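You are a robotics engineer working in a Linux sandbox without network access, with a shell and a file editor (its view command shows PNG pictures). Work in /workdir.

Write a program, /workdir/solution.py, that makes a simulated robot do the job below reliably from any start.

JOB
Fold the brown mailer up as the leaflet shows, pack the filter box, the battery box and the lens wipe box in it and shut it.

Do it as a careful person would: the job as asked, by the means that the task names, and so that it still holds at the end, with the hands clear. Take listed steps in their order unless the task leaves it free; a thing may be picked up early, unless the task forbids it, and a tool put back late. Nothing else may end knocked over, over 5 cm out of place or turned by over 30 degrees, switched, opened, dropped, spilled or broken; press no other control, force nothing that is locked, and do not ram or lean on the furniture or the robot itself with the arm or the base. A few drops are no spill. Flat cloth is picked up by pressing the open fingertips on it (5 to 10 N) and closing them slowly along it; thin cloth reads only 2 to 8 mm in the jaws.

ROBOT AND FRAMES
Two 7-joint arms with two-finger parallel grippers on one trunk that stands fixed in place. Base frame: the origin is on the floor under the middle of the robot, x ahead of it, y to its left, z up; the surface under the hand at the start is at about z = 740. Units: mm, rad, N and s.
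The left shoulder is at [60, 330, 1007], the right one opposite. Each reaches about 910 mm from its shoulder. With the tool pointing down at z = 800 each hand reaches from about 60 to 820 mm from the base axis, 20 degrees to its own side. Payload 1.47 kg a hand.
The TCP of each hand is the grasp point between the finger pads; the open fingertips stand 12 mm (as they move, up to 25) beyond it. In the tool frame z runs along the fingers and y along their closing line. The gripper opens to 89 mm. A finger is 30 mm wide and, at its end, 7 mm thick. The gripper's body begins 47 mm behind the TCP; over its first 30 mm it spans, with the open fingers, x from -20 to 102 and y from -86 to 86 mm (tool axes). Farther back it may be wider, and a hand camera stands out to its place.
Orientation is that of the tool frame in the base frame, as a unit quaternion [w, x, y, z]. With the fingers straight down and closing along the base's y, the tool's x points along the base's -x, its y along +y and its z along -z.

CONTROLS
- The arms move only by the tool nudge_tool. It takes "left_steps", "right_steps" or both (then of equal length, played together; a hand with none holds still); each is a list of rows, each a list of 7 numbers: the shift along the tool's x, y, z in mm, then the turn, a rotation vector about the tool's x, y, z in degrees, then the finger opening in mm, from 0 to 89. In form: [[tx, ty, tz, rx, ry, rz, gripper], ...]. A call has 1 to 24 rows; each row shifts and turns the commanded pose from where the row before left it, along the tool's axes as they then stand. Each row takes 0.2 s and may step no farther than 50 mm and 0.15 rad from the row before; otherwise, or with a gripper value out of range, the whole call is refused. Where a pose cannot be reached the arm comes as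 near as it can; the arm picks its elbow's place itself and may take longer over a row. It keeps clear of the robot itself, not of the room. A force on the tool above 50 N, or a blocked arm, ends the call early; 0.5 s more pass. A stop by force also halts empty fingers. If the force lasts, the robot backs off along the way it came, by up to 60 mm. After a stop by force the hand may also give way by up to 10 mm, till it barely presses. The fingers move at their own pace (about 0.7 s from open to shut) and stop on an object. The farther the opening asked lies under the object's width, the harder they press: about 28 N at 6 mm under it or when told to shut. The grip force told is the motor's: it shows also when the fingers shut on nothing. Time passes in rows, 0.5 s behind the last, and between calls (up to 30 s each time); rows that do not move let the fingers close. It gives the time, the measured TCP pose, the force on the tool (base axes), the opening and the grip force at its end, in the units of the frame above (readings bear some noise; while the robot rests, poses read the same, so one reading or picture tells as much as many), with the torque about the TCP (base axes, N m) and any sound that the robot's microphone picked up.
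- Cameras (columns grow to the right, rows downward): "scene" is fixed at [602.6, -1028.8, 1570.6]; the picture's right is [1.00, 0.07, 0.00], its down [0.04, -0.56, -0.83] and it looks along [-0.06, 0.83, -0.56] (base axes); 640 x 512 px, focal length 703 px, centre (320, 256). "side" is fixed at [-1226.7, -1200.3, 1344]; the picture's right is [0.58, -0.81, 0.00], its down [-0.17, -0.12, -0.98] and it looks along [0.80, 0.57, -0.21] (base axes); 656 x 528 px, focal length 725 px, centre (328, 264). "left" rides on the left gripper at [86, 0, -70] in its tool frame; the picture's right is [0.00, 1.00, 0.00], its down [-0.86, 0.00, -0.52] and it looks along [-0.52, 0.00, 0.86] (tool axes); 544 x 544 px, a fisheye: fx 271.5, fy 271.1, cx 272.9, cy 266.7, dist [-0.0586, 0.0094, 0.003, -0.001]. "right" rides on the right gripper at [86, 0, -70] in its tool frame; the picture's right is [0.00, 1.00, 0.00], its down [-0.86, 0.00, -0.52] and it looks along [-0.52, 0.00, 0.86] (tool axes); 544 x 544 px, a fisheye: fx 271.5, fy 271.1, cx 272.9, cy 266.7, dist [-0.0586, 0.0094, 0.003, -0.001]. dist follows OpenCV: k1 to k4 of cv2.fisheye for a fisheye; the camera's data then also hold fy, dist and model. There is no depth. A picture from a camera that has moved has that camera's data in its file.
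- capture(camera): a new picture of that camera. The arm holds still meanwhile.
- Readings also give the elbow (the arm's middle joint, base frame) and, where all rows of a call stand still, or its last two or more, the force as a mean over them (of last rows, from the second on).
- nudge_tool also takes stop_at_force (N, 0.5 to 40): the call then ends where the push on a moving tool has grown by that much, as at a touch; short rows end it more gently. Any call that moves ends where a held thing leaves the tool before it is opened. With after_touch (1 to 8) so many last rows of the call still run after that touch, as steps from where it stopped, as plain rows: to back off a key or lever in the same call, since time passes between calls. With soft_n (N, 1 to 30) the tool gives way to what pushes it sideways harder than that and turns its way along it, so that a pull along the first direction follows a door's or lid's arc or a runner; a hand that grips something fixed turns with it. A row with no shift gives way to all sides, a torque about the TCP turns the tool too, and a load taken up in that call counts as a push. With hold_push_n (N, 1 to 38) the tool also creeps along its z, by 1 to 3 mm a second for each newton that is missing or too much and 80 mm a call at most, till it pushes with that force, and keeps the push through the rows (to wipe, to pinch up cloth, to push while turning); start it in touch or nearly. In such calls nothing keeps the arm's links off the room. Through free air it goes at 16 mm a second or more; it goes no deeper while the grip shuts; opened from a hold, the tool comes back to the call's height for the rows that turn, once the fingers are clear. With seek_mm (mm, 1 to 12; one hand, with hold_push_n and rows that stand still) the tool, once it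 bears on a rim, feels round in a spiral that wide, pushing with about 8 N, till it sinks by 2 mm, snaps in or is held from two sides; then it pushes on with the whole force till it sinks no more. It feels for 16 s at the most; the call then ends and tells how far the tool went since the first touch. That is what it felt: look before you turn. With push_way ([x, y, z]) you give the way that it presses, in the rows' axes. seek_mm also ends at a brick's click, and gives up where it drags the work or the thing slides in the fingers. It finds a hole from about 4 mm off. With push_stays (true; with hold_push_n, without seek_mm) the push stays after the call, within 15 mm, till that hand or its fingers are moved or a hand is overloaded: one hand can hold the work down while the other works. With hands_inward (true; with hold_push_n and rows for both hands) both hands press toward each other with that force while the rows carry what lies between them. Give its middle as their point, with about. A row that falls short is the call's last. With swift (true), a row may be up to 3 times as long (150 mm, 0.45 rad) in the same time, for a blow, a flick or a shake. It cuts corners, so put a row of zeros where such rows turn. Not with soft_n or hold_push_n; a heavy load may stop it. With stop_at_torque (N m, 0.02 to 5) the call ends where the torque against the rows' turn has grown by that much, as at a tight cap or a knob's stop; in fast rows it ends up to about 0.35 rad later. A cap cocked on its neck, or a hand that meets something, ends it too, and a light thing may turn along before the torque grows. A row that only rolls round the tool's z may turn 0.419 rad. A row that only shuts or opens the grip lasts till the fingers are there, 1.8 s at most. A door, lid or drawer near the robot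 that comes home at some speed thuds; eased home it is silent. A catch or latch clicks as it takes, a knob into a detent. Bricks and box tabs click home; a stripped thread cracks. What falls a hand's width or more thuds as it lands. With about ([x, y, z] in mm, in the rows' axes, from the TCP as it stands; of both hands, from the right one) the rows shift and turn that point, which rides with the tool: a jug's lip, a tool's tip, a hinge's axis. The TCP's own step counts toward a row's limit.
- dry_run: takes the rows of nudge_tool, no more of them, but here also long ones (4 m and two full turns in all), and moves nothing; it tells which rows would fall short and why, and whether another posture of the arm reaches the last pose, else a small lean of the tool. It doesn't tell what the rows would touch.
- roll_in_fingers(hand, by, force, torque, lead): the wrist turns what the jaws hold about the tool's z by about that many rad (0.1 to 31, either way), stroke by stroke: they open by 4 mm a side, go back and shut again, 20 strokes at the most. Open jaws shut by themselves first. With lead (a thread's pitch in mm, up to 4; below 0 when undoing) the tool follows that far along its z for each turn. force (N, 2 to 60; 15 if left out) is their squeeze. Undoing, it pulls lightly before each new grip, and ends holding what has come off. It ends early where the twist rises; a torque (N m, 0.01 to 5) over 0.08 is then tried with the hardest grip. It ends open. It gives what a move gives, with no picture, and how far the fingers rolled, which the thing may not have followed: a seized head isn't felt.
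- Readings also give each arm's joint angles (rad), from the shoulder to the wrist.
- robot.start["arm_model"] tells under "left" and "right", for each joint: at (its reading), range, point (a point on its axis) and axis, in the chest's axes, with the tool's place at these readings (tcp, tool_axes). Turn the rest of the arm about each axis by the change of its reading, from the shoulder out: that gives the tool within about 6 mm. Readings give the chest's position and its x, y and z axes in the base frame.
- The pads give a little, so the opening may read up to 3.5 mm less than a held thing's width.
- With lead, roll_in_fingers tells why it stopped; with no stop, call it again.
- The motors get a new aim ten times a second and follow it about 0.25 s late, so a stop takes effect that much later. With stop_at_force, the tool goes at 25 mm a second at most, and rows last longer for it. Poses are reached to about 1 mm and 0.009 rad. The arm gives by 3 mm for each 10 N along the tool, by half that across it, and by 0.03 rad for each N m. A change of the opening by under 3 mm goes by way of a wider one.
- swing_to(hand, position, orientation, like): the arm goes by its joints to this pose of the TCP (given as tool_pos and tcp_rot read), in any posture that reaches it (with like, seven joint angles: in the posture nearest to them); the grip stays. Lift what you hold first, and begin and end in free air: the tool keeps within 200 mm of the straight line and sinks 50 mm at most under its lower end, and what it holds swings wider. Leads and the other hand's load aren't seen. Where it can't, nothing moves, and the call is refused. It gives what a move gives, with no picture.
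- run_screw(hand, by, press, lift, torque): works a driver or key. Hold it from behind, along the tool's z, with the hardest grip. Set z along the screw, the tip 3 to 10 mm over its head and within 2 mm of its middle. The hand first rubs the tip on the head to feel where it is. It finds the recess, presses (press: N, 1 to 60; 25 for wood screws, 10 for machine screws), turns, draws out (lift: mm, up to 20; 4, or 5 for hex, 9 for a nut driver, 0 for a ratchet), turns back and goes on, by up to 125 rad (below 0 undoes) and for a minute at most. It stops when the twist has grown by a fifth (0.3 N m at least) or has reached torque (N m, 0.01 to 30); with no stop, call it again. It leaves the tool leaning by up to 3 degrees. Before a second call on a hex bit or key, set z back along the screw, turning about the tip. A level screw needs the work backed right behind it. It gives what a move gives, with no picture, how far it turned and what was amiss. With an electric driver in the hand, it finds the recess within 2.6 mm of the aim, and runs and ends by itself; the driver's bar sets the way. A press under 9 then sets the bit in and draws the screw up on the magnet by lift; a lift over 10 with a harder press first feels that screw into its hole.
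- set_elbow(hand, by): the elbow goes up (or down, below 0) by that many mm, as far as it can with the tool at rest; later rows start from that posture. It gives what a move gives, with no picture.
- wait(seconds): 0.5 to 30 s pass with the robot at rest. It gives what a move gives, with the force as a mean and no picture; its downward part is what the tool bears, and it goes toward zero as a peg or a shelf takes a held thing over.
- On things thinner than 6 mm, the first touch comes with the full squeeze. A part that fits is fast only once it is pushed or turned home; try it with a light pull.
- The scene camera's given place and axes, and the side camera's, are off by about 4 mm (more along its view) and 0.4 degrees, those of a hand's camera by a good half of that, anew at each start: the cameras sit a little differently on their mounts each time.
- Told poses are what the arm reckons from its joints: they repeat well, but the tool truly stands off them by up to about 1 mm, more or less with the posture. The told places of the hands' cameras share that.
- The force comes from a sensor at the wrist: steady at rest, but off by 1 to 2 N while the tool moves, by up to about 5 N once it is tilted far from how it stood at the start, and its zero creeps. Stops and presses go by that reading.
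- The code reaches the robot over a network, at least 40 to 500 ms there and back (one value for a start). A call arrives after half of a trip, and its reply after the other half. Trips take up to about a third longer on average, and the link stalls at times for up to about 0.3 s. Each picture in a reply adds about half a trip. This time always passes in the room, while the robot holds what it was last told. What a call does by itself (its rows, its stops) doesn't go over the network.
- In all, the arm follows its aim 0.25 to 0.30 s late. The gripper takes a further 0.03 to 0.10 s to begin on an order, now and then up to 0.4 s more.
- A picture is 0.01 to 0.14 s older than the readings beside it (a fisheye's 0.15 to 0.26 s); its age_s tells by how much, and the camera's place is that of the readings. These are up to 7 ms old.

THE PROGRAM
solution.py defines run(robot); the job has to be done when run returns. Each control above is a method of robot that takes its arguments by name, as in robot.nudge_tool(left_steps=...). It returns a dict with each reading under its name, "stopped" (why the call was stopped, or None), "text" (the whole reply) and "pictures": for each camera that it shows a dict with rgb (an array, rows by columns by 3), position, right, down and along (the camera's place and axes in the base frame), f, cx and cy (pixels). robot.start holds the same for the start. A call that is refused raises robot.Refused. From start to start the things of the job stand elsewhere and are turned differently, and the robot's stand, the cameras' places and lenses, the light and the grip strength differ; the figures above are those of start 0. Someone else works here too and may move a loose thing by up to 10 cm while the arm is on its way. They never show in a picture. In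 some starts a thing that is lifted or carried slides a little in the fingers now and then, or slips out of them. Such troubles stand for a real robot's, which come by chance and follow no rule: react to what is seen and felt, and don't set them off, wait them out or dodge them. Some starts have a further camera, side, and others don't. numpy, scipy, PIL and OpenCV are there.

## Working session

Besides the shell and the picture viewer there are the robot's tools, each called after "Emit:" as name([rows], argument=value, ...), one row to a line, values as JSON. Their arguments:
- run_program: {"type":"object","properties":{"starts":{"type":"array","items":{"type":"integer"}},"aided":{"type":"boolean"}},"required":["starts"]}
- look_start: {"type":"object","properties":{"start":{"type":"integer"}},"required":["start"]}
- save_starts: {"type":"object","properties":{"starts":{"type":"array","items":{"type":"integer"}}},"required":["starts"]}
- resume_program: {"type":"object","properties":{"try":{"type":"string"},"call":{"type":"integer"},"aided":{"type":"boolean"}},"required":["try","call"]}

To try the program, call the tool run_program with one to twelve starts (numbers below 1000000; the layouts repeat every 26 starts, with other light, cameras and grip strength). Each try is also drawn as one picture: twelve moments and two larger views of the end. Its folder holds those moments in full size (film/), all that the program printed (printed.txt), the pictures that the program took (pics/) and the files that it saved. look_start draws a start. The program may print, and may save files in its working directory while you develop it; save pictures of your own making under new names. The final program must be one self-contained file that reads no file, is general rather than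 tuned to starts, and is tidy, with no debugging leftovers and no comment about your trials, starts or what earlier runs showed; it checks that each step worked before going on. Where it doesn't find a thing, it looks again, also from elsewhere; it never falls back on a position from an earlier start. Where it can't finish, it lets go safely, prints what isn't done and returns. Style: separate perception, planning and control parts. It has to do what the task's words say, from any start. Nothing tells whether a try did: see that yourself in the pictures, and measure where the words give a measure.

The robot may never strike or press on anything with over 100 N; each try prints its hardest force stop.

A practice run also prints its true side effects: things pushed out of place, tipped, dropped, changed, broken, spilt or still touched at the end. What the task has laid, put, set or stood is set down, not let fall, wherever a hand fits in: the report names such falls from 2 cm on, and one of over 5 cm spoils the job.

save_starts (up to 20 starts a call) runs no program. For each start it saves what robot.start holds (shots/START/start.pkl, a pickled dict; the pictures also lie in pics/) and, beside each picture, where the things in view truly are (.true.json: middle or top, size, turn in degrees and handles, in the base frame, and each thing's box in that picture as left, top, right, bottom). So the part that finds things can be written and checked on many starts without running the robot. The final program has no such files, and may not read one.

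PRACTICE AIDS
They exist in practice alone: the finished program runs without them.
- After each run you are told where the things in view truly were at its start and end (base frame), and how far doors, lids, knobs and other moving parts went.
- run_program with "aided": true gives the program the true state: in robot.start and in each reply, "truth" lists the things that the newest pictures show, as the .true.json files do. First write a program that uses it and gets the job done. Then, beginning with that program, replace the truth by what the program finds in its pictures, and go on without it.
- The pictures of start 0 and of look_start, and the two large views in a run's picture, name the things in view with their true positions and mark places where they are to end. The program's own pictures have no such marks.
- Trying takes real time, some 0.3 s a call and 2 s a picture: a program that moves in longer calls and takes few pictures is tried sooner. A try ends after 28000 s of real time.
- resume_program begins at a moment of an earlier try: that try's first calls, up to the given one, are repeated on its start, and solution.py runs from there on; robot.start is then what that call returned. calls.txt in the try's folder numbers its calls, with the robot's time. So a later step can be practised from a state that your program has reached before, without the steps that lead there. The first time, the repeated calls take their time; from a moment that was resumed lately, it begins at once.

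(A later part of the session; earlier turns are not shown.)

```bash
cd /workdir && cat src/a_geom.py src/b_model.py
```

```text
"""Folds the brown mailer, packs the three small boxes in it and shuts it.

Parts: geometry and models, perception, planning, control, and the job itself.
Lengths are in mm, forces in N, angles in degrees (joint angles in rad).
"""
import contextlib
import copy
import math
from collections import namedtuple

import cv2
import numpy as np
from scipy.spatial.transform import Rotation

# ---------------------------------------------------------------------------
# Geometry
# ---------------------------------------------------------------------------

HANDS = ("left", "right")
SIDE = {"left": -1.0, "right": 1.0}
END = {"front": -1.0, "back": 1.0}
OTHER = {"left": "right", "right": "left"}
X, Y, Z = np.eye(3)


class Trouble(Exception):
    """A step did not work and could not be put right."""


def vec(*values):
    return np.array(values, float)


def unit(v):
    return v / np.linalg.norm(v)


def sin(angle):
    return math.sin(math.radians(angle))


def cos(angle):
    return math.cos(math.radians(angle))


def wrap(angle, period=360.0):
    return (angle + period / 2) % period - period / 2


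def ramp(t, ts, values):
    return float(np.interp(t, ts, values))


def spin(axis, angle):
    """Rotation matrix about a unit axis."""
    x, y, z = axis
    k = np.array([[0, -z, y], [z, 0, -x], [-y, x, 0]])
    return np.eye(3) + sin(angle) * k + (1 - cos(angle)) * k @ k


def pose(position=(0, 0, 0), rotation=None):
    m = np.eye(4)
    m[:3, 3] = position
    if rotation is not None:
        m[:3, :3] = rotation
    return m


def about(point, axis, angle):
    """The motion that turns space about a line."""
    r = spin(axis, angle)
    return pose(np.asarray(point) - r @ point, r)


def inverse(m):
    return pose(-m[:3, :3].T @ m[:3, 3], m[:3, :3].T)


def carry(m, points):
    return np.asarray(points, float) @ m[:3, :3].T + m[:3, 3]


def rotvec(r):
    return Rotation.from_matrix(r).as_rotvec()


def blend(a, b, t):
    turn = Rotation.from_rotvec(t * rotvec(a[:3, :3].T @ b[:3, :3])).as_matrix()
    return pose(a[:3, 3] + t * (b[:3, 3] - a[:3, 3]), a[:3, :3] @ turn)


def apart(a, b):
    """Distance and angle between two poses."""
    return (float(np.linalg.norm(a[:3, 3] - b[:3, 3])),
            math.degrees(np.linalg.norm(rotvec(a[:3, :3].T @ b[:3, :3]))))


def flat_pose(x, y, yaw, z):
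    return pose((x, y, z), spin(Z, yaw))


def yaw_of(m):
    return math.degrees(math.atan2(m[1, 0], m[0, 0]))


# ---------------------------------------------------------------------------
# Models: the mailer, the gripper, the arm
# ---------------------------------------------------------------------------
# The mailer's frame lies on the table under the middle of its floor: x toward its
# right side wall, y toward its lid.

TABLE_TOP = 740.0
OPEN = 89.0
LEVER = 200.0
CARD = 3.0
MID = CARD / 2
FLOOR_X, FLOOR_Y, WALL = 98.3, 61.5, 63.0
EAR_X, EAR_END = 95.0, 151.5
ROLL_X, INNER_X, INNER_END = 161.5, 168.3, 229.5
LID_Y, TUCK_Y, TUCK_END = 124.4, 244.2, 301.0
WING_X, WING_END = 87.0, 141.0
RIM = 66.2

Item = namedtuple("Item", "width length height")
ITEMS = {"battery box": Item(44.0, 64.0, 22.0), "lens wipe box": Item(48.0, 68.0, 18.0),
         "filter box": Item(54.0, 54.0, 17.0)}


def mirrored(points):
    return [(-x, y) for x, y in reversed(points)]


def build_panels():
    """name: (parent, point on the crease, its axis, outline when flat)."""
    notch = [(11 * cos(a), -LID_Y + 11 * sin(a)) for a in (180, 135, 90, 45, 0)]
    tuck = [(83, TUCK_Y), (83, 283), (80.5, 292), (74, 298.5), (65, TUCK_END)]
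    panels = {
        "floor": (None, None, None, [(-FLOOR_X, -FLOOR_Y), (FLOOR_X, -FLOOR_Y),
                                     (FLOOR_X, FLOOR_Y), (-FLOOR_X, FLOOR_Y)]),
        "front": ("floor", (0, -FLOOR_Y), -X, [(-EAR_X, -FLOOR_Y), (-EAR_X, -LID_Y), *notch,
                                               (EAR_X, -LID_Y), (EAR_X, -FLOOR_Y)]),
        "back": ("floor", (0, FLOOR_Y), X, [(-EAR_X, FLOOR_Y), (EAR_X, FLOOR_Y),
                                            (EAR_X, LID_Y), (-EAR_X, LID_Y)]),
        "lid": ("back", (0, LID_Y), X, [(-WING_X, LID_Y), (WING_X, LID_Y),
                                        (WING_X, TUCK_Y), (-WING_X, TUCK_Y)]),
        "tuck": ("lid", (0, TUCK_Y), X, tuck + mirrored(tuck)),
    }
    ear = [(EAR_X, 63.5), (148, 64), (EAR_END, 68), (EAR_END, 107), (127, 120), (EAR_X, 123)]
    wing = [(WING_X, 126), (100, 129), (112, 138), (124, 152), (WING_END, 180),
            (WING_END, 219), (WING_X, 237)]
    right = {
        "back ear": ("back", EAR_X, ear),
        "front ear": ("front", EAR_X, [(x, -y) for x, y in reversed(ear)]),
        "wing": ("lid", WING_X, wing),
        "outer": ("floor", FLOOR_X, [(FLOOR_X, -62.5), (ROLL_X, -62.5), (ROLL_X, 62.5), (FLOOR_X, 62.5)]),
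        "top": ("{} outer", ROLL_X, [(ROLL_X, -58.5), (INNER_X, -58.5), (INNER_X, 58.5), (ROLL_X, 58.5)]),
        "inner": ("{} top", INNER_X, [(INNER_X, -58.5), (INNER_END, -55.3), (INNER_END, 55.3), (INNER_X, 58.5)]),
    }
    for hand, s in SIDE.items():
        for name, (parent, x, outline) in right.items():
            panels[f"{hand} {name}"] = (parent.format(hand), (s * x, 0), -s * Y,
                                        outline if s > 0 else mirrored(outline))
    return panels


PANELS = build_panels()


def panel_pose(name, folds):
    """The motion that takes a panel from flat to where these crease angles put it."""
    parent, point, axis, _ = PANELS[name]
    if parent is None:
        return np.eye(4)
    return panel_pose(parent, folds) @ about(vec(*point, MID), axis, folds.get(name, 0.0))


def tip_reach(opening):
    """How far the fingertips stand beyond the TCP."""
    return math.sqrt(55.0 ** 2 - (opening / 2 - 9.0) ** 2) - 30.0


def finger_thickness(above_tip):
    return 7.0 + 0.42 * above_tip


class Arm:
    """Kinematics of one arm, in the base frame."""

    def __init__(self, start, hand):
        model = start["arm_model"][hand]
        chest = pose(start["chest position"], np.array(start["chest axes"], float).T)
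        self.zero = np.array(model["at"])
        self.low, self.high = np.array(model["range"]).T
        self.points = carry(chest, model["point"])
        self.axes = np.array([unit(chest[:3, :3] @ a) for a in model["axis"]])
        turn = Rotation.from_matrix(np.array(model["tool_axes"]).T).as_matrix()
        self.tool = chest @ pose(model["tcp"], turn)

    def forward(self, joints):
        """The tool's pose, the joints' places and their axes."""
        m, points, axes = np.eye(4), [], []
        for point, axis, turn in zip(self.points, self.axes, np.degrees(joints - self.zero)):
            points.append(m[:3, :3] @ point + m[:3, 3])
            axes.append(m[:3, :3] @ axis)
            m = m @ about(point, axis, turn)
        return m @ self.tool, np.array(points), np.array(axes)

    def reach(self, joints):
        """The tool's pose, the joints' places, and how the joints move the tool."""
        tool, points, axes = self.forward(joints)
        return tool, points, np.vstack([np.cross(axes, tool[:3, 3] - points).T, LEVER * axes.T])

    def solve(self, goal, joints, rounds=40):
        """The nearest joint angles that reach a pose, and by how much they miss it."""
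        joints = np.array(joints, float)
        for _ in range(rounds):
            tool, _, jac = self.reach(joints)
            miss = np.r_[goal[:3, 3] - tool[:3, 3], LEVER * rotvec(goal[:3, :3] @ tool[:3, :3].T)]
            if np.linalg.norm(miss) < 0.3:
                break
            step = jac.T @ np.linalg.solve(jac @ jac.T + 25 * np.eye(6), miss)
            joints = np.clip(joints + step * min(1.0, 0.4 / np.abs(step).max()), self.low, self.high)
        return joints, float(np.linalg.norm(miss))
```

```bash
cd /workdir && cat src/e_control.py
```

```text
# ---------------------------------------------------------------------------
# Control
# ---------------------------------------------------------------------------

SLIPPED = "left the tool"


class Body:
    """The two arms: their readings, and moves given as tool poses in the base frame."""

    def __init__(self, robot):
        self.robot = robot
        self.reading = robot.start
        self.clicks = 0
        self.pressed = {}
        self.arms = {hand: Arm(robot.start, hand) for hand in HANDS}
        self.aim = {hand: self.pose(hand) for hand in HANDS}
        self.opening = {hand: min(OPEN, self.width(hand)) for hand in HANDS}

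    def pose(self, hand):
        w, x, y, z = self.reading[hand + "_tcp_rot"]
        return pose(self.reading[hand + "_tool_pos"], Rotation.from_quat([x, y, z, w]).as_matrix())

    def joints(self, hand):
        return np.array(self.reading[hand + "_joint angles"], float)

    def force(self, hand):
        return np.array(self.reading[hand + "_force"], float)

    def width(self, hand):
        return float(self.reading[hand + "_width"])

    def holding(self, hand):
        """Whether the fingers have stopped on something thicker than card."""
        return self.width(hand) > max(14.0, self.opening[hand] + 2.0)

    def picture(self, hand):
        return self.robot.capture(camera=hand)["pictures"][hand]

    def call(self, control, **arguments):
        try:
            self.reading = getattr(self.robot, control)(**arguments)
        except self.robot.Refused as refusal:
            self.aim = {hand: self.pose(hand) for hand in HANDS}
            raise Trouble(f"{control} was refused: {refusal}") from None
        self.clicks += str(self.reading.get("heard") or "").count("click")

    def wait(self, seconds):
        self.call("wait", seconds=seconds)

    def rows(self, paths, step, turn):
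        """Cuts the paths (hand: [(pose, opening), ...]) into rows that are played together."""
        rows = {hand: [] for hand in paths}
        for stops in zip(*paths.values()):
            gaps = [apart(self.aim[hand], goal) for hand, (goal, _) in zip(paths, stops)]
            count = max(1, math.ceil(max(max(d / step, a / turn) for d, a in gaps) - 1e-6))
            for hand, (goal, opening) in zip(paths, stops):
                begin = self.aim[hand]
                if opening is not None:
                    self.opening[hand] = float(min(OPEN, max(0.0, opening)))
                for i in range(1, count + 1):
                    now = blend(begin, goal, i / count)
                    change = inverse(self.aim[hand]) @ now
                    rows[hand].append([*map(float, change[:3, 3]),
                                       *map(float, np.degrees(rotvec(change[:3, :3]))), self.opening[hand]])
                    self.aim[hand] = now
        return rows

    def move(self, paths, step=40.0, turn=8.0, **options):
        """Plays the paths. Returns why the move was stopped, or None."""
        rows = self.rows(paths, step, turn)
        count = len(next(iter(rows.values())))
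        size = math.ceil(count / math.ceil(count / 24))
        for first in range(0, count, size):
            steps = {hand + "_steps": rows[hand][first:first + size] for hand in rows}
            self.call("nudge_tool", **steps, **options)
            if self.reading["stopped"]:
                break
        if self.reading["stopped"] or "hold_push_n" in options:
            for hand in paths:
                self.aim[hand] = self.pose(hand)
        return self.reading["stopped"]

    def go(self, hand, path, **options):
        """A move of one hand that is not meant to be stopped."""
        self.together({hand: path}, **options)

    def together(self, paths, **options):
        stopped = self.move(paths, **options)
        if stopped:
            raise Trouble(f"a move was stopped: {stopped}")

    def work(self, hand, path, **options):
        """A move in which card may come and go between the fingers."""
        for stop in path:
            for _ in range(4):
                stopped = self.move({hand: [stop]}, **options)
                if not stopped:
                    break
                if SLIPPED not in stopped:
                    raise Trouble(f"a move was stopped: {stopped}")

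    def touch(self, hand, goal, force=3.0, step=2.0):
        """Moves toward a pose until the hand feels something. Tells whether it did."""
        return bool(self.move({hand: [(goal, None)]}, step=step, stop_at_force=force))

    def grip(self, hand, opening):
        self.work(hand, [(self.aim[hand], opening)])

    def settle(self, hand):
        """Lets the tool give way until it sits square on what it grips."""
        self.move({hand: [(self.aim[hand], None)] * 10}, soft_n=3)
        self.aim[hand] = self.pose(hand)

    def load(self, hand, force, free, floor):
        """Steps straight down until the tool bears this much more than when free, or gets as low as floor."""
        for _ in range(24):
            push = self.force(hand) - free
            if push[2] > force - 1.5 or self.pose(hand)[2, 3] < floor:
                break
            step = 0.35 * push * (1, 1, 0) - min(4.0, 0.5 * (force - push[2])) * Z
            self.work(hand, [(shifted(self.aim[hand], step), None)], step=2)
            self.note("load", self.width(hand), self.force(hand) - free, self.pose(hand)[2, 3] - 740)

    def press(self, hand, force):
        """From a touch, presses straight down and keeps it up. The arm would give outward under the load."""
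        inward = unit((self.arms[hand].points[0] - self.aim[hand][:3, 3]) * (1, 1, 0))
        self.pressed[hand] = force * (0.27 * inward - 0.5 * Z)
        self.go(hand, [(shifted(self.aim[hand], self.pressed[hand]), None)], step=3)
        self.bear_down(hand, force, 4, push_stays=True)

    def unpress(self, hand):
        if hand in self.pressed:
            self.work(hand, [(shifted(self.aim[hand], -self.pressed.pop(hand)), None)], step=3)

    def bear_down(self, hand, force, rows, **options):
        self.move({hand: [(self.aim[hand], None)] * rows}, hold_push_n=force,
                push_way=[float(v) for v in -self.aim[hand][2, :3]], **options)

    def swing(self, hand, goal, joints):
        if joints is None:
            raise Trouble(f"the {hand} arm does not reach so far")
        turn = np.roll(Rotation.from_matrix(goal[:3, :3]).as_quat(), 1)
        self.call("swing_to", hand=hand, position=goal[:3, 3].tolist(), orientation=turn.tolist(), like=joints.tolist())
        self.aim[hand] = self.pose(hand)
        if self.reading["stopped"]:
            raise Trouble(f"a swing was stopped: {self.reading['stopped']}")

    def stand(self, hand, goal):
        """Swings a hand to a pose in free air, unless it is there."""
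        distance, angle = apart(self.aim[hand], goal)
        if distance > 25 or angle > 10:
            self.swing(hand, goal, best_posture(self.arms[hand], self.joints(hand), [goal])[0])

    def stand_both(self, goals):
        """Stands both hands, in the order in which they are not in each other's way."""
        first, second = sorted(HANDS, key=lambda hand: SIDE[hand] * (goals[hand][1, 3] - self.aim[hand][1, 3]))
        try:
            self.stand(first, goals[first])
        except Trouble:
            first, second = second, first
            self.stand(first, goals[first])
        self.stand(second, goals[second])

    def open_wide(self, hands):
        hands = [hand for hand in hands if self.width(hand) < OPEN - 5]
        if hands:
            self.move({hand: [(self.aim[hand], OPEN)] for hand in hands})
```

```bash
cd /workdir && cat src/d_plan.py
```

```text
# ---------------------------------------------------------------------------
# Planning
# ---------------------------------------------------------------------------
# A path is a list of (tool pose, opening). Paths for the mailer are in the mailer's frame.

CRUISE = 330.0
ELBOW_LIMIT, WRIST_LIMIT, ELBOW_HEIGHT, NIMBLE = 345.0, 385.0, 1100.0, 60.0


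def tool_pose(tip, back, camera, opening=0.0):
    """The tool with the middle between its fingertips at tip and its body toward back."""
    z = -unit(back)
    x = unit(camera - z * (camera @ z))
    return pose(tip - z * tip_reach(opening), np.column_stack([x, np.cross(z, x), z]))


def shifted(m, shift):
    return pose(m[:3, 3] + shift, m[:3, :3])


def resting(m):
    """The pose raised until the corners of the shut fingertips are as high as their middle was."""
    return shifted(m, (15 * abs(m[2, 0]) + 5 * abs(m[2, 1])) * Z)


def drawn_back(m, distance):
    return shifted(m, -distance * m[:3, 2])


def upright(m, height):
    """The pose over this one at that height, with the tool pointing down."""
    axis = np.cross(m[:3, 2], -Z)
    lean = math.degrees(math.atan2(np.linalg.norm(axis), -m[2, 2]))
    turn = spin(unit(axis), lean) if lean > 1e-3 else np.eye(3)
    return pose((m[0, 3], m[1, 3], height), turn @ m[:3, :3])


def overhead(arm, m):
    """The pose from which a hand goes down to this one: high up, upright and well within reach."""
    away = (m[:3, 3] - arm.points[0]) * (1, 1, 0)
    return upright(shifted(m, -max(0.0, 1 - 620 / np.linalg.norm(away)) * away), TABLE_TOP + CRUISE)


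def steps_along(poses, step=60.0, turn=15.0):
    dense = [poses[0]]
    for goal in poses[1:]:
        begin = dense[-1]
        distance, angle = apart(begin, goal)
        count = round(max(distance / step, angle / turn))
        dense += [blend(begin, goal, i / count) for i in range(1, count + 1)]
    return dense


def toward_wall(links):
    """How far an arm with its joints at these places comes too near to the wall on the left."""
    return max(0.0, links[2:4, 1].max() - ELBOW_LIMIT, links[4:, 1].max() - WRIST_LIMIT)


def strain(arm, joints, poses, enough=math.inf):
    """How badly an arm that starts at these joint angles would follow the poses."""
    worst = 0.0
    for goal in poses:
        after, miss = arm.solve(goal, joints, 12)
        margin = np.minimum(after - arm.low, arm.high - after).min()
        _, links, jac = arm.reach(after)
        worst = max(worst, miss + 10 * max(0.0, 0.3 - margin) + 0.05 * toward_wall(links)
                    + 0.02 * max(0.0, ELBOW_HEIGHT - links[3, 2])
                    + 4 * max(0.0, np.abs(after - joints).max() - 0.4)
                    + 0.08 * max(0.0, NIMBLE - np.linalg.svd(jac, compute_uv=False)[-1])
                    + 0.2 * abs(after[2]) + 0.2 * max(0.0, abs(after[4]) - 1.5))
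        if worst >= enough:
            break
        joints = after
    return worst


def swing_strain(arm, begin, end):
    """How badly an arm would swing from some joint angles to others. One that dips is taken by a detour."""
    tools, links, _ = zip(*(arm.forward(joints) for joints in np.linspace(begin, end, 7)))
    heights = [tool[2, 3] for tool in tools]
    return (0.03 * max(0.0, max(map(toward_wall, links[1:])) - toward_wall(links[0]))
            + 0.005 * max(0.0, min(heights[0], heights[-1]) - 40 - min(heights)))


def best_posture(arm, now, poses):
    """Joint angles at the first pose that are easily got to from now and suit the rest, and their strain."""
    poses, tried, best, cost = steps_along(poses), [], None, math.inf
    away = poses[0][:3, 3] - arm.points[0]
    seeds = [[math.atan2(away[1], away[0]) - twist, lean, twist, 1.9, *wrist, roll]
             for lean, twist in ((0.5, 0.0), (0.5, -0.5), (0.5, 0.5), (0.5, -1.0), (0.5, 1.0), (-0.5, 0.7), (-0.5, -0.7))
             for wrist in ((0.0, 1.3), (1.5, -0.8), (-1.5, -0.8)) for roll in (-2.0, 0.0, 2.0)]
    for seed in [now] + seeds:
        joints, miss = arm.solve(poses[0], seed, 25)
        if miss < 1.0 and all(np.abs(joints - known).max() > 0.15 for known in tried):
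            tried.append(joints)
            effort = swing_strain(arm, now, joints)
            effort += strain(arm, joints, poses, cost - effort)
            if effort < cost:
                best, cost = joints, effort
    return best, cost


def lookout(hand, x, middle, out, outward):
    """A hand upright over the table, this far to its side of the middle, looking outward or inward."""
    side = -SIDE[hand] * Y
    return tool_pose(vec(x, middle, TABLE_TOP + CRUISE - 20) + out * side, Z, -side if outward else side, OPEN)


# The blank is slid between two shut fingertips that stand in opposite inside corners of its outline.
CAGES = [(vec(side * 159.5, 77.5, 0), vec(-side * 159.5, -77.5, 0)) for side in (1, -1)]
CAGES += [(vec(side * 95.0, 252.0, 0), vec(-side * 159.5, -77.5, 0)) for side in (1, -1)]
BLANK = np.vstack([prism.faces[0][::3] for prism in PANEL_PRISMS.values()])
# What the hands need beside the blank while they fold it.
ELBOW_ROOM = np.vstack([Area(150, 331, -130, 131).points(0, 20).reshape(-1, 3),
                        Area(-290, -189, -60, 61).points(0, 20).reshape(-1, 3)])
ITEM_RADIUS = 42.0
REACH = 700.0


def spread_out(places, points):
    """Points of the blank, for each of its places (x, y, yaw)."""
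    turns = np.exp(1j * np.radians(places[:, 2:]))
    flat = (points[:, 0] + 1j * points[:, 1]) * turns + places[:, :1] + 1j * places[:, 1:2]
    return np.dstack([flat.real, flat.imag])


def place_of(frame):
    return vec(*frame[:2, 3], yaw_of(frame))


def nearest(points, item):
    return np.linalg.norm(points - item.frame[:2, 3], axis=-1).min() - ITEM_RADIUS


def work_place(room, items):
    """Where to fold the blank: square before the robot, on the table and clear of the leaflet."""
    def cost(place):
        crowded = max(0.0, 25 - TABLE.look_up(room.leaflet, spread_out(place[None], BLANK)).min())
        needed = spread_out(place[None], np.vstack([BLANK, ELBOW_ROOM]))
        return (20 * crowded + abs(place[0] - 500) + abs(place[1] + 20)
                + 25 * sum(nearest(needed, item) < 15 for item in items.values()))
    closest = max(465.0, room.edge + 108)
    return min((vec(x, y, -90) for x in np.arange(closest, max(closest, 530) + 1, 10) for y in range(-120, 11, 10)), key=cost)


def cage_slack(room, shoulders, places, cage):
    """For each step from one of the blank's places to the next, the margin by which both hands can stand in these corners."""
    tips = spread_out(places, np.array(cage))
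    tips = np.take_along_axis(tips, np.argsort(-tips[:, :, 1:], axis=1), axis=1)
    span = tips[:, 0] - tips[:, 1]
    slack = np.min([(2.3 * span[:, 1] - np.abs(span[:, 0])) / 4, tips[..., 0].min(axis=1) - room.edge - 6,
                    REACH + 15 - np.linalg.norm(tips - shoulders, axis=2).max(axis=1),
                    TABLE.look_up(room.leaflet, tips).min(axis=1) - 35], axis=0)
    return np.minimum(slack[:-1], slack[1:])


def between(stops):
    """Places of the blank at short steps through these ones."""
    places = [stops[0][None]]
    for begin, end in zip(stops, stops[1:]):
        count = math.ceil(max(np.linalg.norm((end - begin)[:2]) / 15, abs(end - begin)[2] / 4))
        places.append(np.linspace(begin, end, count + 1)[1:])
    return np.vstack(places)


def slide_route(room, shoulders, begin, goal, items):
    """The blank's places on its way to the goal."""
    turn = wrap(goal[2] - begin[2])
    first = spread_out(begin[None], BLANK)[0]
    margin = min(15.0, TABLE.look_up(room.leaflet, first).min() - 3)

    def cost(places):
        swept = spread_out(places, BLANK)
        middle = spread_out(places, vec(0, 45, 0)[None])[:, 0]
        slack = np.max([cage_slack(room, shoulders, places, cage) for cage in CAGES], axis=0)
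        faults = (max(0.0, margin - TABLE.look_up(room.leaflet, swept).min())
                  + max(0.0, swept[..., 1].max() - max(LEFT_LIMIT, first[:, 1].max()))
                  + max(0.0, min(220.0, first[:, 0].min()) - swept[..., 0].min())
                  + max(0.0, room.edge + 50 - middle[:, 0].min())
                  + 30 * np.sum(slack < 0))
        return (20 * faults + len(places) + np.sum(np.maximum(0, 15 - slack))
                + 15 * sum(nearest(swept, item) < 12 for item in items.values()))
    end = vec(*goal[:2], begin[2] + turn)
    routes = [between([begin, end])]
    for x in np.arange(room.edge + 80, 661, 20):
        for y in range(-220, 161, 30):
            routes += [between([begin, vec(x, y, begin[2] + early * turn), vec(x, y, end[2] - early * turn), end])
                       for early in (0.0, 0.5)]
    return min(routes, key=cost)


def first_stretch(room, shoulders, route):
    """The corners by which the blank is taken first, and the part of the route up to where others take over."""
    slacks = np.array([cage_slack(room, shoulders, route, cage) for cage in CAGES])
    runs = [int(np.argmin(np.r_[slack > 0, False])) for slack in slacks]
    best = int(np.argmax(runs))
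    steps = runs[best]
    if 0 < steps < len(route) - 1:
        onward = np.delete(slacks, best, axis=0).max(axis=0)
        steps = max(range(1, steps + 1), key=lambda k: min(onward[k:steps + 1].min(), 12.0) + 0.5 * k)
    return CAGES[best], route[:steps + 1]


def caging_path(corner, camera, route, height):
    """A shut finger closes in on a corner of the blank, goes along with it and leaves it."""
    def at(place, play):
        return on_table(*place) @ tool_pose(corner + np.sign(corner) * play + height * Z, Z, camera), 0.0
    return [at(route[0], 10.0)] + [at(place, 2.0) for place in route] + [at(route[-1], 8.0)]


def needed_space(route):
    return np.vstack([spread_out(route, np.vstack([BLANK, *(1.1 * np.array(cage) for cage in CAGES[:2])])).reshape(-1, 2),
                      spread_out(route[-1:], ELBOW_ROOM)[0]])


def spare_place(room, shoulder, needed, item, others):
    """A place for an item that is in the way, or None."""
    taken = np.zeros(room.within.shape, np.float32)
    taken[tuple(np.clip(np.round((needed - (TABLE.x0, TABLE.y0)) / GRAIN).astype(int), 0, np.array(taken.shape) - 1).T)] = 1
    points = TABLE.points()[..., :2]
    reach = np.linalg.norm(points - shoulder, axis=2)
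    cost = (np.linalg.norm(points - item.frame[:2, 3], axis=2) + 10 * np.maximum(0, ITEM_RADIUS + 40 - distances(taken))
            + 10 * np.maximum(0, 90 - room.leaflet) + 3 * np.maximum(0, reach - 600))
    good = (distances(taken) > ITEM_RADIUS + 22) & (room.within > 45) & (reach > 280) & (reach < REACH - 20)
    for other in others:
        good &= np.linalg.norm(points - other.frame[:2, 3], axis=2) > 105
    return points[good][np.argmin(cost[good])] if good.any() else None


class Crease:
    """A crease seen along its axis: places and tool poses at a radius and an angle from it."""

    def __init__(self, name, folds=None, along=0.0):
        self.name = name
        parent, point, axis, outline = PANELS[name]
        out = np.cross(Z, axis)
        self.reach = max((vec(*corner, 0) - vec(*point, 0)) @ out for corner in outline)
        m = panel_pose(parent, folds or {})
        self.point = carry(m, vec(*point, MID) + along * np.abs(axis))
        self.axis, self.out, self.up = (m[:3, :3] @ v for v in (axis, out, Z))

    def heading(self, angle):
        return cos(angle) * self.out + sin(angle) * self.up

    def at(self, radius, angle):
        return self.point + radius * self.heading(angle)

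    def tool(self, tip, angle, camera, opening):
        return tool_pose(tip, self.heading(angle), camera, opening), opening

    def finger(self, tip, angle, camera, opening):
        """The tool with the pad of its outer finger ending at tip."""
        return self.tool(tip + self.heading(angle + 90) * opening / 2, angle, camera, opening)


LIFT_OPENING = 40.0
LIFT_LEAN = 82.0
OVERLAP = 19.0


def lifting_path(crease, camera, drop):
    """Raises a flat panel by the friction of a pad that bears on its edge, and lets it spring back."""
    stops = [(-5, 5), (-5, 15), (-4.5, 30), (-4, 45), (-3.5, 60), (-3, 72), (-2, 55), (10, 42)]
    return [crease.finger(crease.at(crease.reach + r, a) - drop * Z, LIFT_LEAN, camera, LIFT_OPENING)
            for r, a in stops]


def shovel_path(crease, camera, lean):
    """Gets the outer finger under a slightly raised panel and takes it up until both lie parallel."""
    def under(angle, depth, gap):
        edge = crease.at(crease.reach, angle) - gap * crease.heading(lean + 90)
        return crease.finger(edge - depth * crease.heading(lean), lean, camera, LIFT_OPENING)
    return [under(33, -10, 13), under(33, OVERLAP - 3, 11), under(35, OVERLAP, 0),
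            under((35 + lean) / 2, OVERLAP, 0), under(lean, OVERLAP, 0)]


def ear_grasp(wall, wall_angle, ear_angle, opening=0.0):
    """The right hand on a wall's right ear, slanted so that it keeps off the table."""
    end, ear = END[wall], f"right {wall} ear"
    flat = tool_pose(vec(EAR_X + 36, end * (FLOOR_Y + 32), MID), vec(cos(29), end * sin(29), 0), end * Y, opening)
    return panel_pose(ear, {wall: wall_angle, ear: ear_angle}) @ flat, opening


def wall_path(wall):
    """Overbends a wall by its ear, which has to lie flat by the time the wall is upright."""
    up = [(angle, ramp(angle, (0, 90), (60, 0))) for angle in (10, 20, 30, 45, 60, 75, 90, 105, 120, 138)]
    down = [(115, 0), (90, 0), (82, 12)]
    return [ear_grasp(wall, *angles) for angles in up], [ear_grasp(wall, *angles) for angles in down]


def ear_path(hand, wall):
    """Sweeps an ear inward with the shut fingers, low down and from under the lid's wing."""
    mirror = vec(SIDE[hand], END[wall], 1)
    inward = -0.25 if wall == "back" else -0.05
    stops = [((146, 92), (0.75, 0.3)), ((146, 60), (0.8, 0.1)), ((133, 40), (0.75, 0.6 * inward)),
             ((113, 29), (0.55, inward)), ((94, 29), (0.3, inward)), ((80, 41), (0.2, inward))]
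    path = [(tool_pose(mirror * (*tip, 20), mirror * (*lean, 1), mirror * X), 0.0) for tip, lean in stops]
    return [(drawn_back(path[0][0], 70), 0.0)] + path, path[-2:-5:-1]


def squaring_path(hand):
    """A finger on the top edge of each ear draws the front and the back wall upright."""
    side = SIDE[hand]
    stops = [(100, 66), (68, 66), (63, 58), (60, 50), (57, 42), (54, 34), (51, 28), (38, 28)]
    return [(tool_pose(vec(side * 98, 0, z), vec(0, -0.06, 1), side * X, opening), opening) for z, opening in stops]


def roll_folds(hand, outer, top, inner):
    return {f"{hand} outer": outer, f"{hand} top": top, f"{hand} inner": inner}


def inner_grasp(hand, outer, inner, opening=0.0, depth=OVERLAP):
    side = SIDE[hand]
    flat = tool_pose(vec(side * (INNER_END - depth), 0, MID), side * X, Y, opening)
    return panel_pose(f"{hand} inner", roll_folds(hand, outer, 8, inner)) @ flat, opening


def side_path(hand):
    """Stands an outer wall up by its inner wall, which has risen into the fingers as they took it."""
    up = [(15, 54), (30, 41), (45, 28), (60, 16), (72, 7), (82, 0)]
    return ([inner_grasp(hand, *angles, depth=OVERLAP + 7) for angles in stops] for stops in (up, [(65, 14), (48, 28)]))


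# The TCP's height when the palm of a straddling hand is just over the wall.
PALM_DOWN = 44.0


def straddle(hand, inner, outer, height, tilt=30.0, drop=0.0):
    """The tool over a side wall: its pads this far out, the inner one this high and the outer one lower by drop.

    It leans to the front, so that its palm can press on the wall."""
    side, opening = SIDE[hand], math.hypot(outer - inner, drop)
    tip = vec(side * (inner + outer) / 2, 12, height - drop / 2 + 15 * sin(tilt))
    back = cos(tilt) * vec(side * drop, 0, outer - inner) / opening - sin(tilt) * Y
    return tool_pose(tip, back, -Y, opening), opening


def roll_path(hand, folds):
    """One finger pushes the inner wall over, the other backs the outer wall, and they close on both."""
    if folds[f"{hand} top"] + folds[f"{hand} inner"] < 65:
        over = [(228, 288, 135, 0), (228, 288, 85, 0), (150, 210, 85, 0), (100, 160, 88, 10), (62, 125, 86, 20),
                (55, 125, 73), (55.5, 120, 65), (57, 110, 58)]
    else:
        over = [(110, 175, 140, 15, 30), (110, 175, 100, 15, 30), (105, 165, 76, 15, 32), (80, 130, 74, 20, 26),
                (60, 107, 72, 25, 20), (56, 103, 64, 30, 10), (57, 102, 58, 30, 3)]
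    over += [(60, 101, 51), (64, 100, 45)]
    down = [(68, 100, 40), (72, 100, 35), (76, 100, 30), (80, 100, 26), (85, 100, 24), (90, 100, 23)]
    return [straddle(hand, *stop) for stop in over], [straddle(hand, *stop) for stop in down]


def unroll_path(hand):
    """Lets a wall that has not locked spring open until it leaves the fingers."""
    stops = [(80, 102, 25), (68, 102, 40), (60, 104, 51), (55, 112, 58), (50, 125, 68), (48, 137, 86)]
    return [straddle(hand, *stop) for stop in stops]


def wall_hold(wall):
    return resting(tool_pose(vec(-20, END[wall] * (FLOOR_Y + 22), CARD), Z, -X))


def floor_hold(hand):
    side = SIDE[hand]
    return resting(tool_pose(vec(side * 34, -9, CARD), vec(side * sin(5), -0.03, 1), -Y))


def rim_hold(hand):
    """The shut fingers on the back part of a side wall, leaning away from the lid."""
    side = SIDE[hand]
    return tool_pose(vec(side * 108.2, 36, RIM - 2.7), vec(side * sin(18), 0, cos(18)), side * X)


HANDOVER = 46.0


def lid_folds(lid, **more):
    return {"front": 90, "back": 90, "lid": lid, **more}


def wing_grasp(hand, lid, wing, opening=0.0):
    side, name = SIDE[hand], f"{hand} wing"
    flat = tool_pose(vec(side * (WING_X + 30), LID_Y + 85, MID), vec(side * sin(13), cos(13), 0), -side * X, opening)
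    return panel_pose(name, {**lid_folds(lid), name: wing}) @ flat, opening


def wing_path(hand, lid, wing):
    """Turns a wing in, and lowers the lid by it until the side wall keeps it in."""
    grasp, opening = wing_grasp(hand, lid, wing, 44)
    stops = [(0, 15), (0, 30), (0, 45), (0, 60), (0, 75), (0, 88), (0, 98), (10, 98), (20, 98), (30, 97), (38, 94), (HANDOVER, 89)]
    return ([(drawn_back(grasp, 50), opening), (grasp, opening)],
            [wing_grasp(hand, lowered, max(wing, turned)) for lowered, turned in stops])


def tuck_grasp(hand, lid, tuck, opening=0.0):
    side = SIDE[hand]
    flat = tool_pose(vec(side * 66, TUCK_Y + 40, MID), side * X, -Y, opening)
    return panel_pose("tuck", lid_folds(lid, tuck=tuck)) @ flat, opening


def tuck_path(hand, lid, tuck):
    """Takes the tuck flap from the side, sets the lid's crease by it and then bends it down."""
    grasp, opening = tuck_grasp(hand, lid, tuck, 50)
    lower = [(55, 0), (65, 0), (75, 0), (84, 0)]
    bend = [(74, 10), (65, 25), (58, 40), (54, 55), (52, 70), (52, 81)]
    return ([(drawn_back(grasp, 90), opening), (grasp, opening)],
            *([tuck_grasp(hand, *stop) for stop in stops] for stops in (lower, bend, [(54, 52)])))


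def corner_grasp(hand, lid, tuck, on_lid, on_tuck, off=0.0):
    """One fingertip on the lid and one on the tuck flap, this far from the crease between them."""
    folds = lid_folds(lid, tuck=tuck)
    rear = carry(panel_pose("lid", folds), vec(0, TUCK_Y - on_lid, -off))
    front = carry(panel_pose("tuck", folds), vec(0, TUCK_Y + on_tuck, -off))
    opening = float(np.linalg.norm(front - rear))
    return tool_pose((rear + front) / 2, np.cross(front - rear, X), SIDE[hand] * X, opening), opening


def closing_path(hand):
    """Lowers the lid while the tuck flap is bent in far enough to pass behind the front wall."""
    stops = [(48, 45, 20, 48, 8), (56, 50, 26, 47), (56, 68, 40, 44), (56, 84, 52, 40), (56, 100, 55, 37),
             (57, 114, 55, 33), (64, 114, 55, 33), (72, 113, 55, 27), (78, 90, 52, 16), (84, 50, 48, 8), (89, 0, 45, -8)]
    return [corner_grasp(hand, *stop) for stop in stops]


def clamp_path(wall):
    """The shut fingers come down outside the front or the back wall and close in until it stands upright."""
    end = END[wall]
    stops = [(20, 130), (20, 50), (-5, 50), (8, 50)]
    return [(tool_pose(vec(0, end * (FLOOR_Y + MID + 15 + gap), z), vec(0, -0.2 * (wall == "front"), 1), end * Y), 0.0)
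            for gap, z in stops]


# Where each item is set down in the mailer, where it is then pushed to, and how it is gripped.
# The square one goes in last, between the others and in front of them, where the fingers have room.
Slot = namedtuple("Slot", "x y pushed_to grip_at tilt")
SLOTS = {"lens wipe box": Slot(14, 19, 54.5, 0, 13), "battery box": Slot(-26, 21, -56.5, 0, 13),
         "filter box": Slot(-2, -19, None, -17, 0)}
SKIM, CARRY = 38.0, 84.0


def item_grasp(size, grip_at, tilt):
    """The tool in an item's frame."""
    tip = vec(0, grip_at, max(3.8, size.height - 20) + 15 * abs(sin(tilt)))
    return tool_pose(tip, vec(0, -sin(tilt), cos(tilt)), -Y, size.width)


def ways_round(item):
    """The item as it is seen from each side from which it can be taken across its narrow width."""
    turns = range(0, 360, 90 if item.size.width == item.size.length else 180)
    return [item.frame @ pose(rotation=spin(Z, turn)) for turn in turns]


def aside_path(item, place, yaw):
    """An item's poses to another place on the table, where it lies along that heading."""
    there = on_table(*place, yaw_of(item) + wrap(yaw - yaw_of(item), 180))
    return [item, shifted(item, SKIM * Z), shifted(there, SKIM * Z), there]


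def staging_place(room, frame, side, others):
    """A place beside the folded mailer from which an item is easily put in."""
    places = [carry(frame, vec(side * x, y, 0))[:2] for x in (230, 290, 350) for y in (-20, 30, -60, 90)]
    return max(places, key=lambda place: min([TABLE.look_up(room.within, place) + 5, 55.0]
                                             + [nearest(place, other) for other in others]))


def carrying_path(frame, slot, item):
    """An item's poses from where it lies, round the upright lid and over the wall, to its slot.

    It turns so that the hand's camera never points at the arm's own shoulder, where the wrist's range ends."""
    x, y, yaw = place_of(inverse(frame) @ item)
    side = math.copysign(1.0, x)
    yaw = -side * ((50 - side * yaw) % 360 - 50)
    beside, ready = side * max(260.0, abs(x)), -side * 35
    stops = [(x, y, yaw, 0), (x, y, yaw, SKIM), (beside, y, yaw, SKIM), (beside, (y - 25) / 2, (yaw + ready) / 2, SKIM),
             (beside, -25, ready, SKIM), (side * 180, -25, ready, SKIM), (side * 160, -25, ready, CARRY),
             (slot.x, -25, 0, CARRY), (slot.x, slot.y, 0, CARRY), (slot.x, slot.y, 0, CARD)]
    return [frame @ flat_pose(*stop) for stop in stops]


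# Points on the gripper, its camera and the wrist, in the tool's frame.
HAND = np.array([(x, y, z) for x, width, z in ((0, 55, 0), (0, 86, -45), (104, 16, -62), (114, 16, -88), (-58, 17, -95),
                                               (42, 0, -200), (-42, 0, -200), (0, 42, -200)) for y in (-width, width)], float)


def crowding(room, tools, frame=None):
    """How far a hand at these poses comes too near to the leaflet, or to the raised lid of a mailer at frame."""
    points = np.vstack([carry(tool, HAND) for tool in steps_along(tools, 25.0)])
    leaning = 0.3 * (points[:, 2] - TABLE_TOP)
    worst = max(0.0, 10 - (TABLE.look_up(room.leaflet, points) + leaning).min())
    if frame is not None:
        x, y, z = carry(inverse(frame), points).T
        worst = max(worst, np.min([WING_END + 15 - np.abs(x), 25 - np.abs(y - FLOOR_Y), 260 - z], axis=0).max())
    return worst


def pushing_path(slot, size, x, y, beyond=0.0):
    """The shut fingers slide an item from where it lies in the mailer to the mailer's side."""
    side = math.copysign(1.0, slot.pushed_to)
    behind = side * (size.width / 2 + finger_thickness(size.height - 12))

    def at(middle, z):
        return resting(tool_pose(vec(middle - behind, min(y, slot.y), z), vec(0, -sin(slot.tilt), cos(slot.tilt)), -Y)), 0.0
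    low, end = CARD + 8, slot.pushed_to + side * beyond
    return ([at(x - 7 * side, CARD + 42)], at(x - 7 * side, low)[0], [at(end, low)],
            [at(end - 8 * side, low), at(end - 8 * side, CARRY)])
```

```bash
cd /workdir && sed -n 1,310p src/f_job.py
```

```text
# ---------------------------------------------------------------------------
# The job
# ---------------------------------------------------------------------------

# Where the hands stand to look over the table: x, the y between them, how far out, and whether they look outward.
STATIONS = ((520, 0, 260, True), (520, 0, 120, False), (600, -40, 380, True), (400, 0, 200, True))


class Job:
    def __init__(self, robot):
        self.body = Body(robot)
        self.errors = {hand: np.zeros(6) for hand in HANDS}
        self.shoulders = np.array([self.body.arms[hand].points[0, :2] for hand in HANDS])
        self.room = None
        self.frame = None
        self.folds = {}
        self.items = {}
        self.inside = {}

    # Looking

    def view(self, hand):
        return View(self.body.picture(hand), self.errors[hand])

    def views(self, x, middle, out, outward):
        self.body.stand_both({hand: lookout(hand, x, middle, out, outward) for hand in HANDS})
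        self.body.open_wide(HANDS)
        return [self.view(hand) for hand in HANDS]

    def survey(self):
        """Finds the flat blank, the items and what bounds the table, and learns how the cameras sit."""
        views = self.views(*STATIONS[0])
        for station in STATIONS[1:]:
            views += self.views(*station)
            frame = find_blank(views)
            room = None if frame is None else find_room(views, frame)
            items = {name: find_item(views, name) for name in ITEMS}
            if room and all(items.values()):
                self.frame, self.room, self.items = frame, room, items
                self.note("survey", room.edge, *self.errors.values())
                return
        missing = [name for name in ITEMS if not items[name]]
        raise Trouble(f"the {missing[0] if missing else 'mailer'} was not found")

    def look(self, expected=None):
        """Measures the mailer anew; expected names the creases that should have new angles by now."""
        for back, out in ((100, 125), (40, 200), (150, 150)):
            views = self.views(self.frame[0, 3] - back, self.frame[1, 3], out, False)
            found = measure_mailer(views, self.frame, self.folds, expected or {})
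            if found:
                self.frame, self.folds = found
                self.note("look")
                return views
        raise Trouble("the mailer does not look as it should")

    def look_inside(self):
        """Notes where the items lie that are in the mailer, in its frame."""
        views = self.look()
        walls = dict(zip(PANELS, mailer_parts(self.frame, self.folds)))
        views = [view.past([walls["front"]] + [walls[name] for name in roll_folds(hand, 0, 0, 0)])
                 for hand, view in zip(HANDS, views)]
        for name in ITEMS:
            item = (find_item(views, name, TABLE_TOP + CARD, wholly=False)
                    or find_item(views, name, TABLE_TOP + CARD + 20, wholly=False))
            if item:
                x, y, _ = place_of(inverse(self.frame) @ item.frame)
                if abs(x) < FLOOR_X - 10 and abs(y) < FLOOR_Y - 8:
                    self.items[name], self.inside[name] = item, (x, y)
                    self.note("inside", name, x, y, item.share * 100, item.size.height)

    def find(self, name):
        """Looks for an item all over the table."""
        views = []
        for station in STATIONS:
            views += self.views(*station)
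            self.items[name] = find_item(views, name)
            if self.items[name]:
                return
        raise Trouble(f"the {name} was not found")

    # Moving about

    def placed(self, path):
        return [(self.frame @ m, opening) for m, opening in path]

    def go(self, hand, path, **options):
        self.body.go(hand, self.placed(path), **options)

    def where(self, hand):
        return inverse(self.frame) @ self.body.aim[hand]

    def felt(self, hand):
        return self.frame[:3, :3].T @ self.body.force(hand)

    def low(self, hand):
        return self.body.aim[hand][2, 3] < TABLE_TOP + CRUISE - 30

    def posture(self, hand, tools):
        arm = self.body.arms[hand]
        return best_posture(arm, self.body.joints(hand), [overhead(arm, tools[0])] + tools)

    def enter(self, hand, tools, opening):
        """Brings a hand over the first of these poses, in a posture that suits them all."""
        joints, cost = self.posture(hand, tools)
        self.note("enter", hand, cost)
        if cost > 6.0:
            raise Trouble(f"the {hand} arm does not reach its work")
        self.body.swing(hand, overhead(self.body.arms[hand], tools[0]), joints)
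        self.body.opening[hand] = opening

    def come(self, hand, path):
        """Like enter, for a path on the mailer; the other hand makes way if it has nothing to do."""
        if not self.low(OTHER[hand]):
            self.park(OTHER[hand])
        self.enter(hand, [self.frame @ m for m, _ in path], path[0][1])

    def rise(self, hand, distance=60.0):
        self.body.unpress(hand)
        away = drawn_back(self.body.aim[hand], distance)
        self.body.go(hand, [(away, None), (overhead(self.body.arms[hand], away), None)])

    def park(self, hand):
        if SIDE[hand] * (self.frame[1, 3] - self.body.aim[hand][1, 3]) < 290:
            self.body.stand(hand, lookout(hand, 340, self.frame[1, 3], 320, True))

    def back_off(self):
        """Lets go of everything and takes both hands up. The light mailer is held down until the last."""
        body = self.body
        for hand in sorted(HANDS, key=lambda hand: hand in body.pressed):
            body.aim[hand] = body.pose(hand)
            body.pressed.pop(hand, None)
            if self.low(hand):
                if body.holding(hand):
                    body.touch(hand, shifted(body.aim[hand], (TABLE_TOP - body.aim[hand][2, 3]) * Z), step=5.0)
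                if body.width(hand) > 1.5:
                    body.grip(hand, body.width(hand) + 16)
                self.rise(hand, 80)

    def attempt(self, step, *arguments):
        """Tries a step. Tells whether it went through; if not, the hands are taken clear."""
        try:
            step(*arguments)
            return True
        except Trouble as trouble:
            print(f"Trying again: {trouble}.")
            self.back_off()
            return False

    # Clearing the way and sliding the blank into place

    def arrange(self):
        self.survey()
        goal = work_place(self.room, self.items)
        for _ in range(12):
            place = place_of(self.frame)
            there = np.linalg.norm((place - goal)[:2]) < 8 and abs(wrap(place[2] - goal[2])) < 2.5
            route = place[None] if there else slide_route(self.room, self.shoulders, place, goal, self.items)
            needed = needed_space(route)
            blocking = [name for name in ITEMS if self.hindering(name, needed)]
            self.note("arrange", goal, len(route), *blocking)
            for name in sorted(blocking, key=lambda name: -nearest(needed, self.items[name])):
                if self.hindering(name, needed):
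                    self.attempt(self.put_aside, name, needed)
            if there and not blocking:
                return
            if not blocking:
                self.attempt(self.slide, *first_stretch(self.room, self.shoulders, route))
            self.survey()
        raise Trouble("the blank could not be slid to where it can be folded")

    def others(self, name):
        return [item for other, item in self.items.items() if other != name]

    def hindering(self, name, needed):
        item = self.items[name]
        return (nearest(needed, item) < 10
                or any(nearest(other.frame[:2, 3], item) < 55 for other in self.others(name)))

    def slide(self, cage, route):
        body = self.body
        if len(route) < 2:
            raise Trouble("the hands cannot get at the blank")
        corners = sorted(cage, key=lambda corner: -carry(on_table(*route[0]), corner)[1])
        paths = {}
        for hand, corner in zip(HANDS, corners):
            def cost(camera):
                tools = [m for m, _ in caging_path(corner, camera, route, 0.0)]
                return self.posture(hand, tools)[1] + 0.2 * crowding(self.room, tools)
            camera = min((Y, -Y), key=cost)
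            paths[hand] = caging_path(corner, camera, route, 0.0)
            self.come(hand, [(inverse(self.frame) @ m, opening) for m, opening in paths[hand]])
            body.go(hand, [(shifted(paths[hand][0][0], height * Z), 0.0) for height in (120, 32)])
            body.touch(hand, shifted(paths[hand][0][0], -5 * Z))
            height = body.aim[hand][2, 3] - paths[hand][0][0][2, 3]
            self.note("cage", hand, height)
            paths[hand] = caging_path(corner, camera, route, height - 0.5)
            if height > 6:
                break
        else:
            body.together({hand: paths[hand][:2] for hand in HANDS}, step=3)
            self.note("caged", *[body.force(hand) for hand in HANDS])
            body.together({hand: paths[hand][2:-1] for hand in HANDS}, step=12, turn=4)
            self.note("slid", *[body.force(hand) for hand in HANDS])
            body.together({hand: paths[hand][-1:] for hand in HANDS}, step=3)
        for hand in paths:
            self.rise(hand)

    # Handling the items

    def hand_for(self, name):
        return "left" if self.items[name].frame[1, 3] > self.frame[1, 3] else "right"

    def best_grip(self, name, grips, route):
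        """Of the sides from which an item can be taken and these grips: the cost, the item so turned, the grasp."""
        item, options = self.items[name], []
        for way in ways_round(item):
            for grip in grips:
                grasp = item_grasp(item.size, *grip)
                tools = [m @ grasp for m in route(way)]
                nearby = [shifted(tools[0], 150 * Z)] + tools[:5]
                cost = (self.posture(self.hand_for(name), tools)[1] + 0.002 * apart(tools[0], tools[-1])[1]
                        + 0.2 * crowding(self.room, nearby, self.frame if self.folds else None))
                options.append((cost, way, grasp))
        return min(options, key=lambda option: option[0])

    def pick(self, name, grips, route):
        """Grips an item. Returns the hand and the tool's poses along the route from there on."""
        body, hand, item = self.body, self.hand_for(name), self.items[name]
        _, way, grasp = self.best_grip(name, grips, route)
        self.park(OTHER[hand])
        self.enter(hand, [m @ grasp for m in route(way)], OPEN)
        for _ in range(4):
            body.go(hand, [(shifted(way @ grasp, 70 * Z), OPEN)])
            seen = find_item([self.view(hand)], name)
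            if seen is None:
                raise Trouble(f"the {name} is not where it was")
            self.items[name] = seen
            planned, way = way, min(ways_round(seen), key=lambda m: apart(m, way)[1])
            distance, angle = apart(planned, way)
            self.note("hover", name, distance, angle, seen.share * 100)
            if distance > 40 or angle > 20 or seen.size != item.size:
                raise Trouble(f"the {name} has moved")
            if distance > 12:
                continue
            opening = item.size.width + 26
            body.go(hand, [(shifted(way @ grasp, 60 * Z), opening)])
            if not body.touch(hand, way @ grasp, 4.0, 5.0) or body.aim[hand][2, 3] < (way @ grasp)[2, 3] + 2:
                body.grip(hand, item.size.width - 6)
                self.note("gripped", body.width(hand))
                if abs(body.width(hand) - item.size.width) < 4:
                    return hand, [m @ grasp for m in route(way)[1:]]
            body.grip(hand, opening)
        raise Trouble(f"the {name} could not be gripped")

    def transfer(self, name, grips, route):
        """Carries an item along a route and sets it down by feel, for it may have slid in the fingers."""
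        body = self.body
        hand, tools = self.pick(name, grips, route)
        width = body.width(hand)
        body.go(hand, [(m, None) for m in tools[:-1]] + [(shifted(tools[-1], 26 * Z), None)], step=25)
        if abs(body.width(hand) - width) > 4:
            raise Trouble(f"the {name} slipped out")
        body.touch(hand, shifted(tools[-1], -3 * Z), step=4.0)
        self.note("set down", body.aim[hand][:3, 3] - tools[-1][:3, 3], body.width(hand))
        body.grip(hand, width + 9)
        body.go(hand, [(shifted(tools[-1], 45 * Z), None)], step=15)
        return hand

    def move_to(self, name, place):
        """Moves an item to a place on the table, turned so that its hand takes it up again easily."""
        yaw = -90 - 40 * SIDE[self.hand_for(name)]
        self.rise(self.transfer(name, [(0, 10), (0, -10)], lambda way: aside_path(way, place, yaw)))
        self.items[name] = self.items[name]._replace(frame=on_table(*place, yaw))

    def put_aside(self, name, needed):
        shoulder = self.shoulders[HANDS.index(self.hand_for(name))]
        place = spare_place(self.room, shoulder, needed, self.items[name], self.others(name))
        if place is None:
            raise Trouble(f"there is no other place for the {name}")
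        self.move_to(name, place)

    def put_in(self, name, slot):
        def route(way):
            return carrying_path(self.frame, slot, way)
        grips = [(slot.grip_at, slot.tilt)]
        if self.best_grip(name, grips, route)[0] > 3.5:
            self.move_to(name, staging_place(self.room, self.frame, SIDE[self.hand_for(name)], self.others(name)))
        hand = self.transfer(name, grips, route)
        if slot.pushed_to is not None:
            self.body.grip(hand, 0)
            self.push(hand, pushing_path(slot, self.items[name].size, slot.x, slot.y))
        self.rise(hand, 90)

    def push(self, hand, path):
        over, behind, push, away = path
        self.go(hand, over, step=15)
        if self.body.touch(hand, self.frame @ behind, 4.0, 5.0):
            raise Trouble("a finger came down on something in the mailer")
        self.go(hand, push, step=4)
        self.note("pushed", self.felt(hand))
        self.go(hand, away, step=15)

    def push_on(self, name, x, y, beyond):
        hand, path = "right", pushing_path(SLOTS[name], self.items[name].size, x, y, beyond)
        self.come(hand, path[0] + path[2])
        self.go(hand, [(shifted(path[0][0][0], 100 * Z), 0.0)])
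        self.push(hand, path)
        self.rise(hand, 90)

    def pack(self, name):
```

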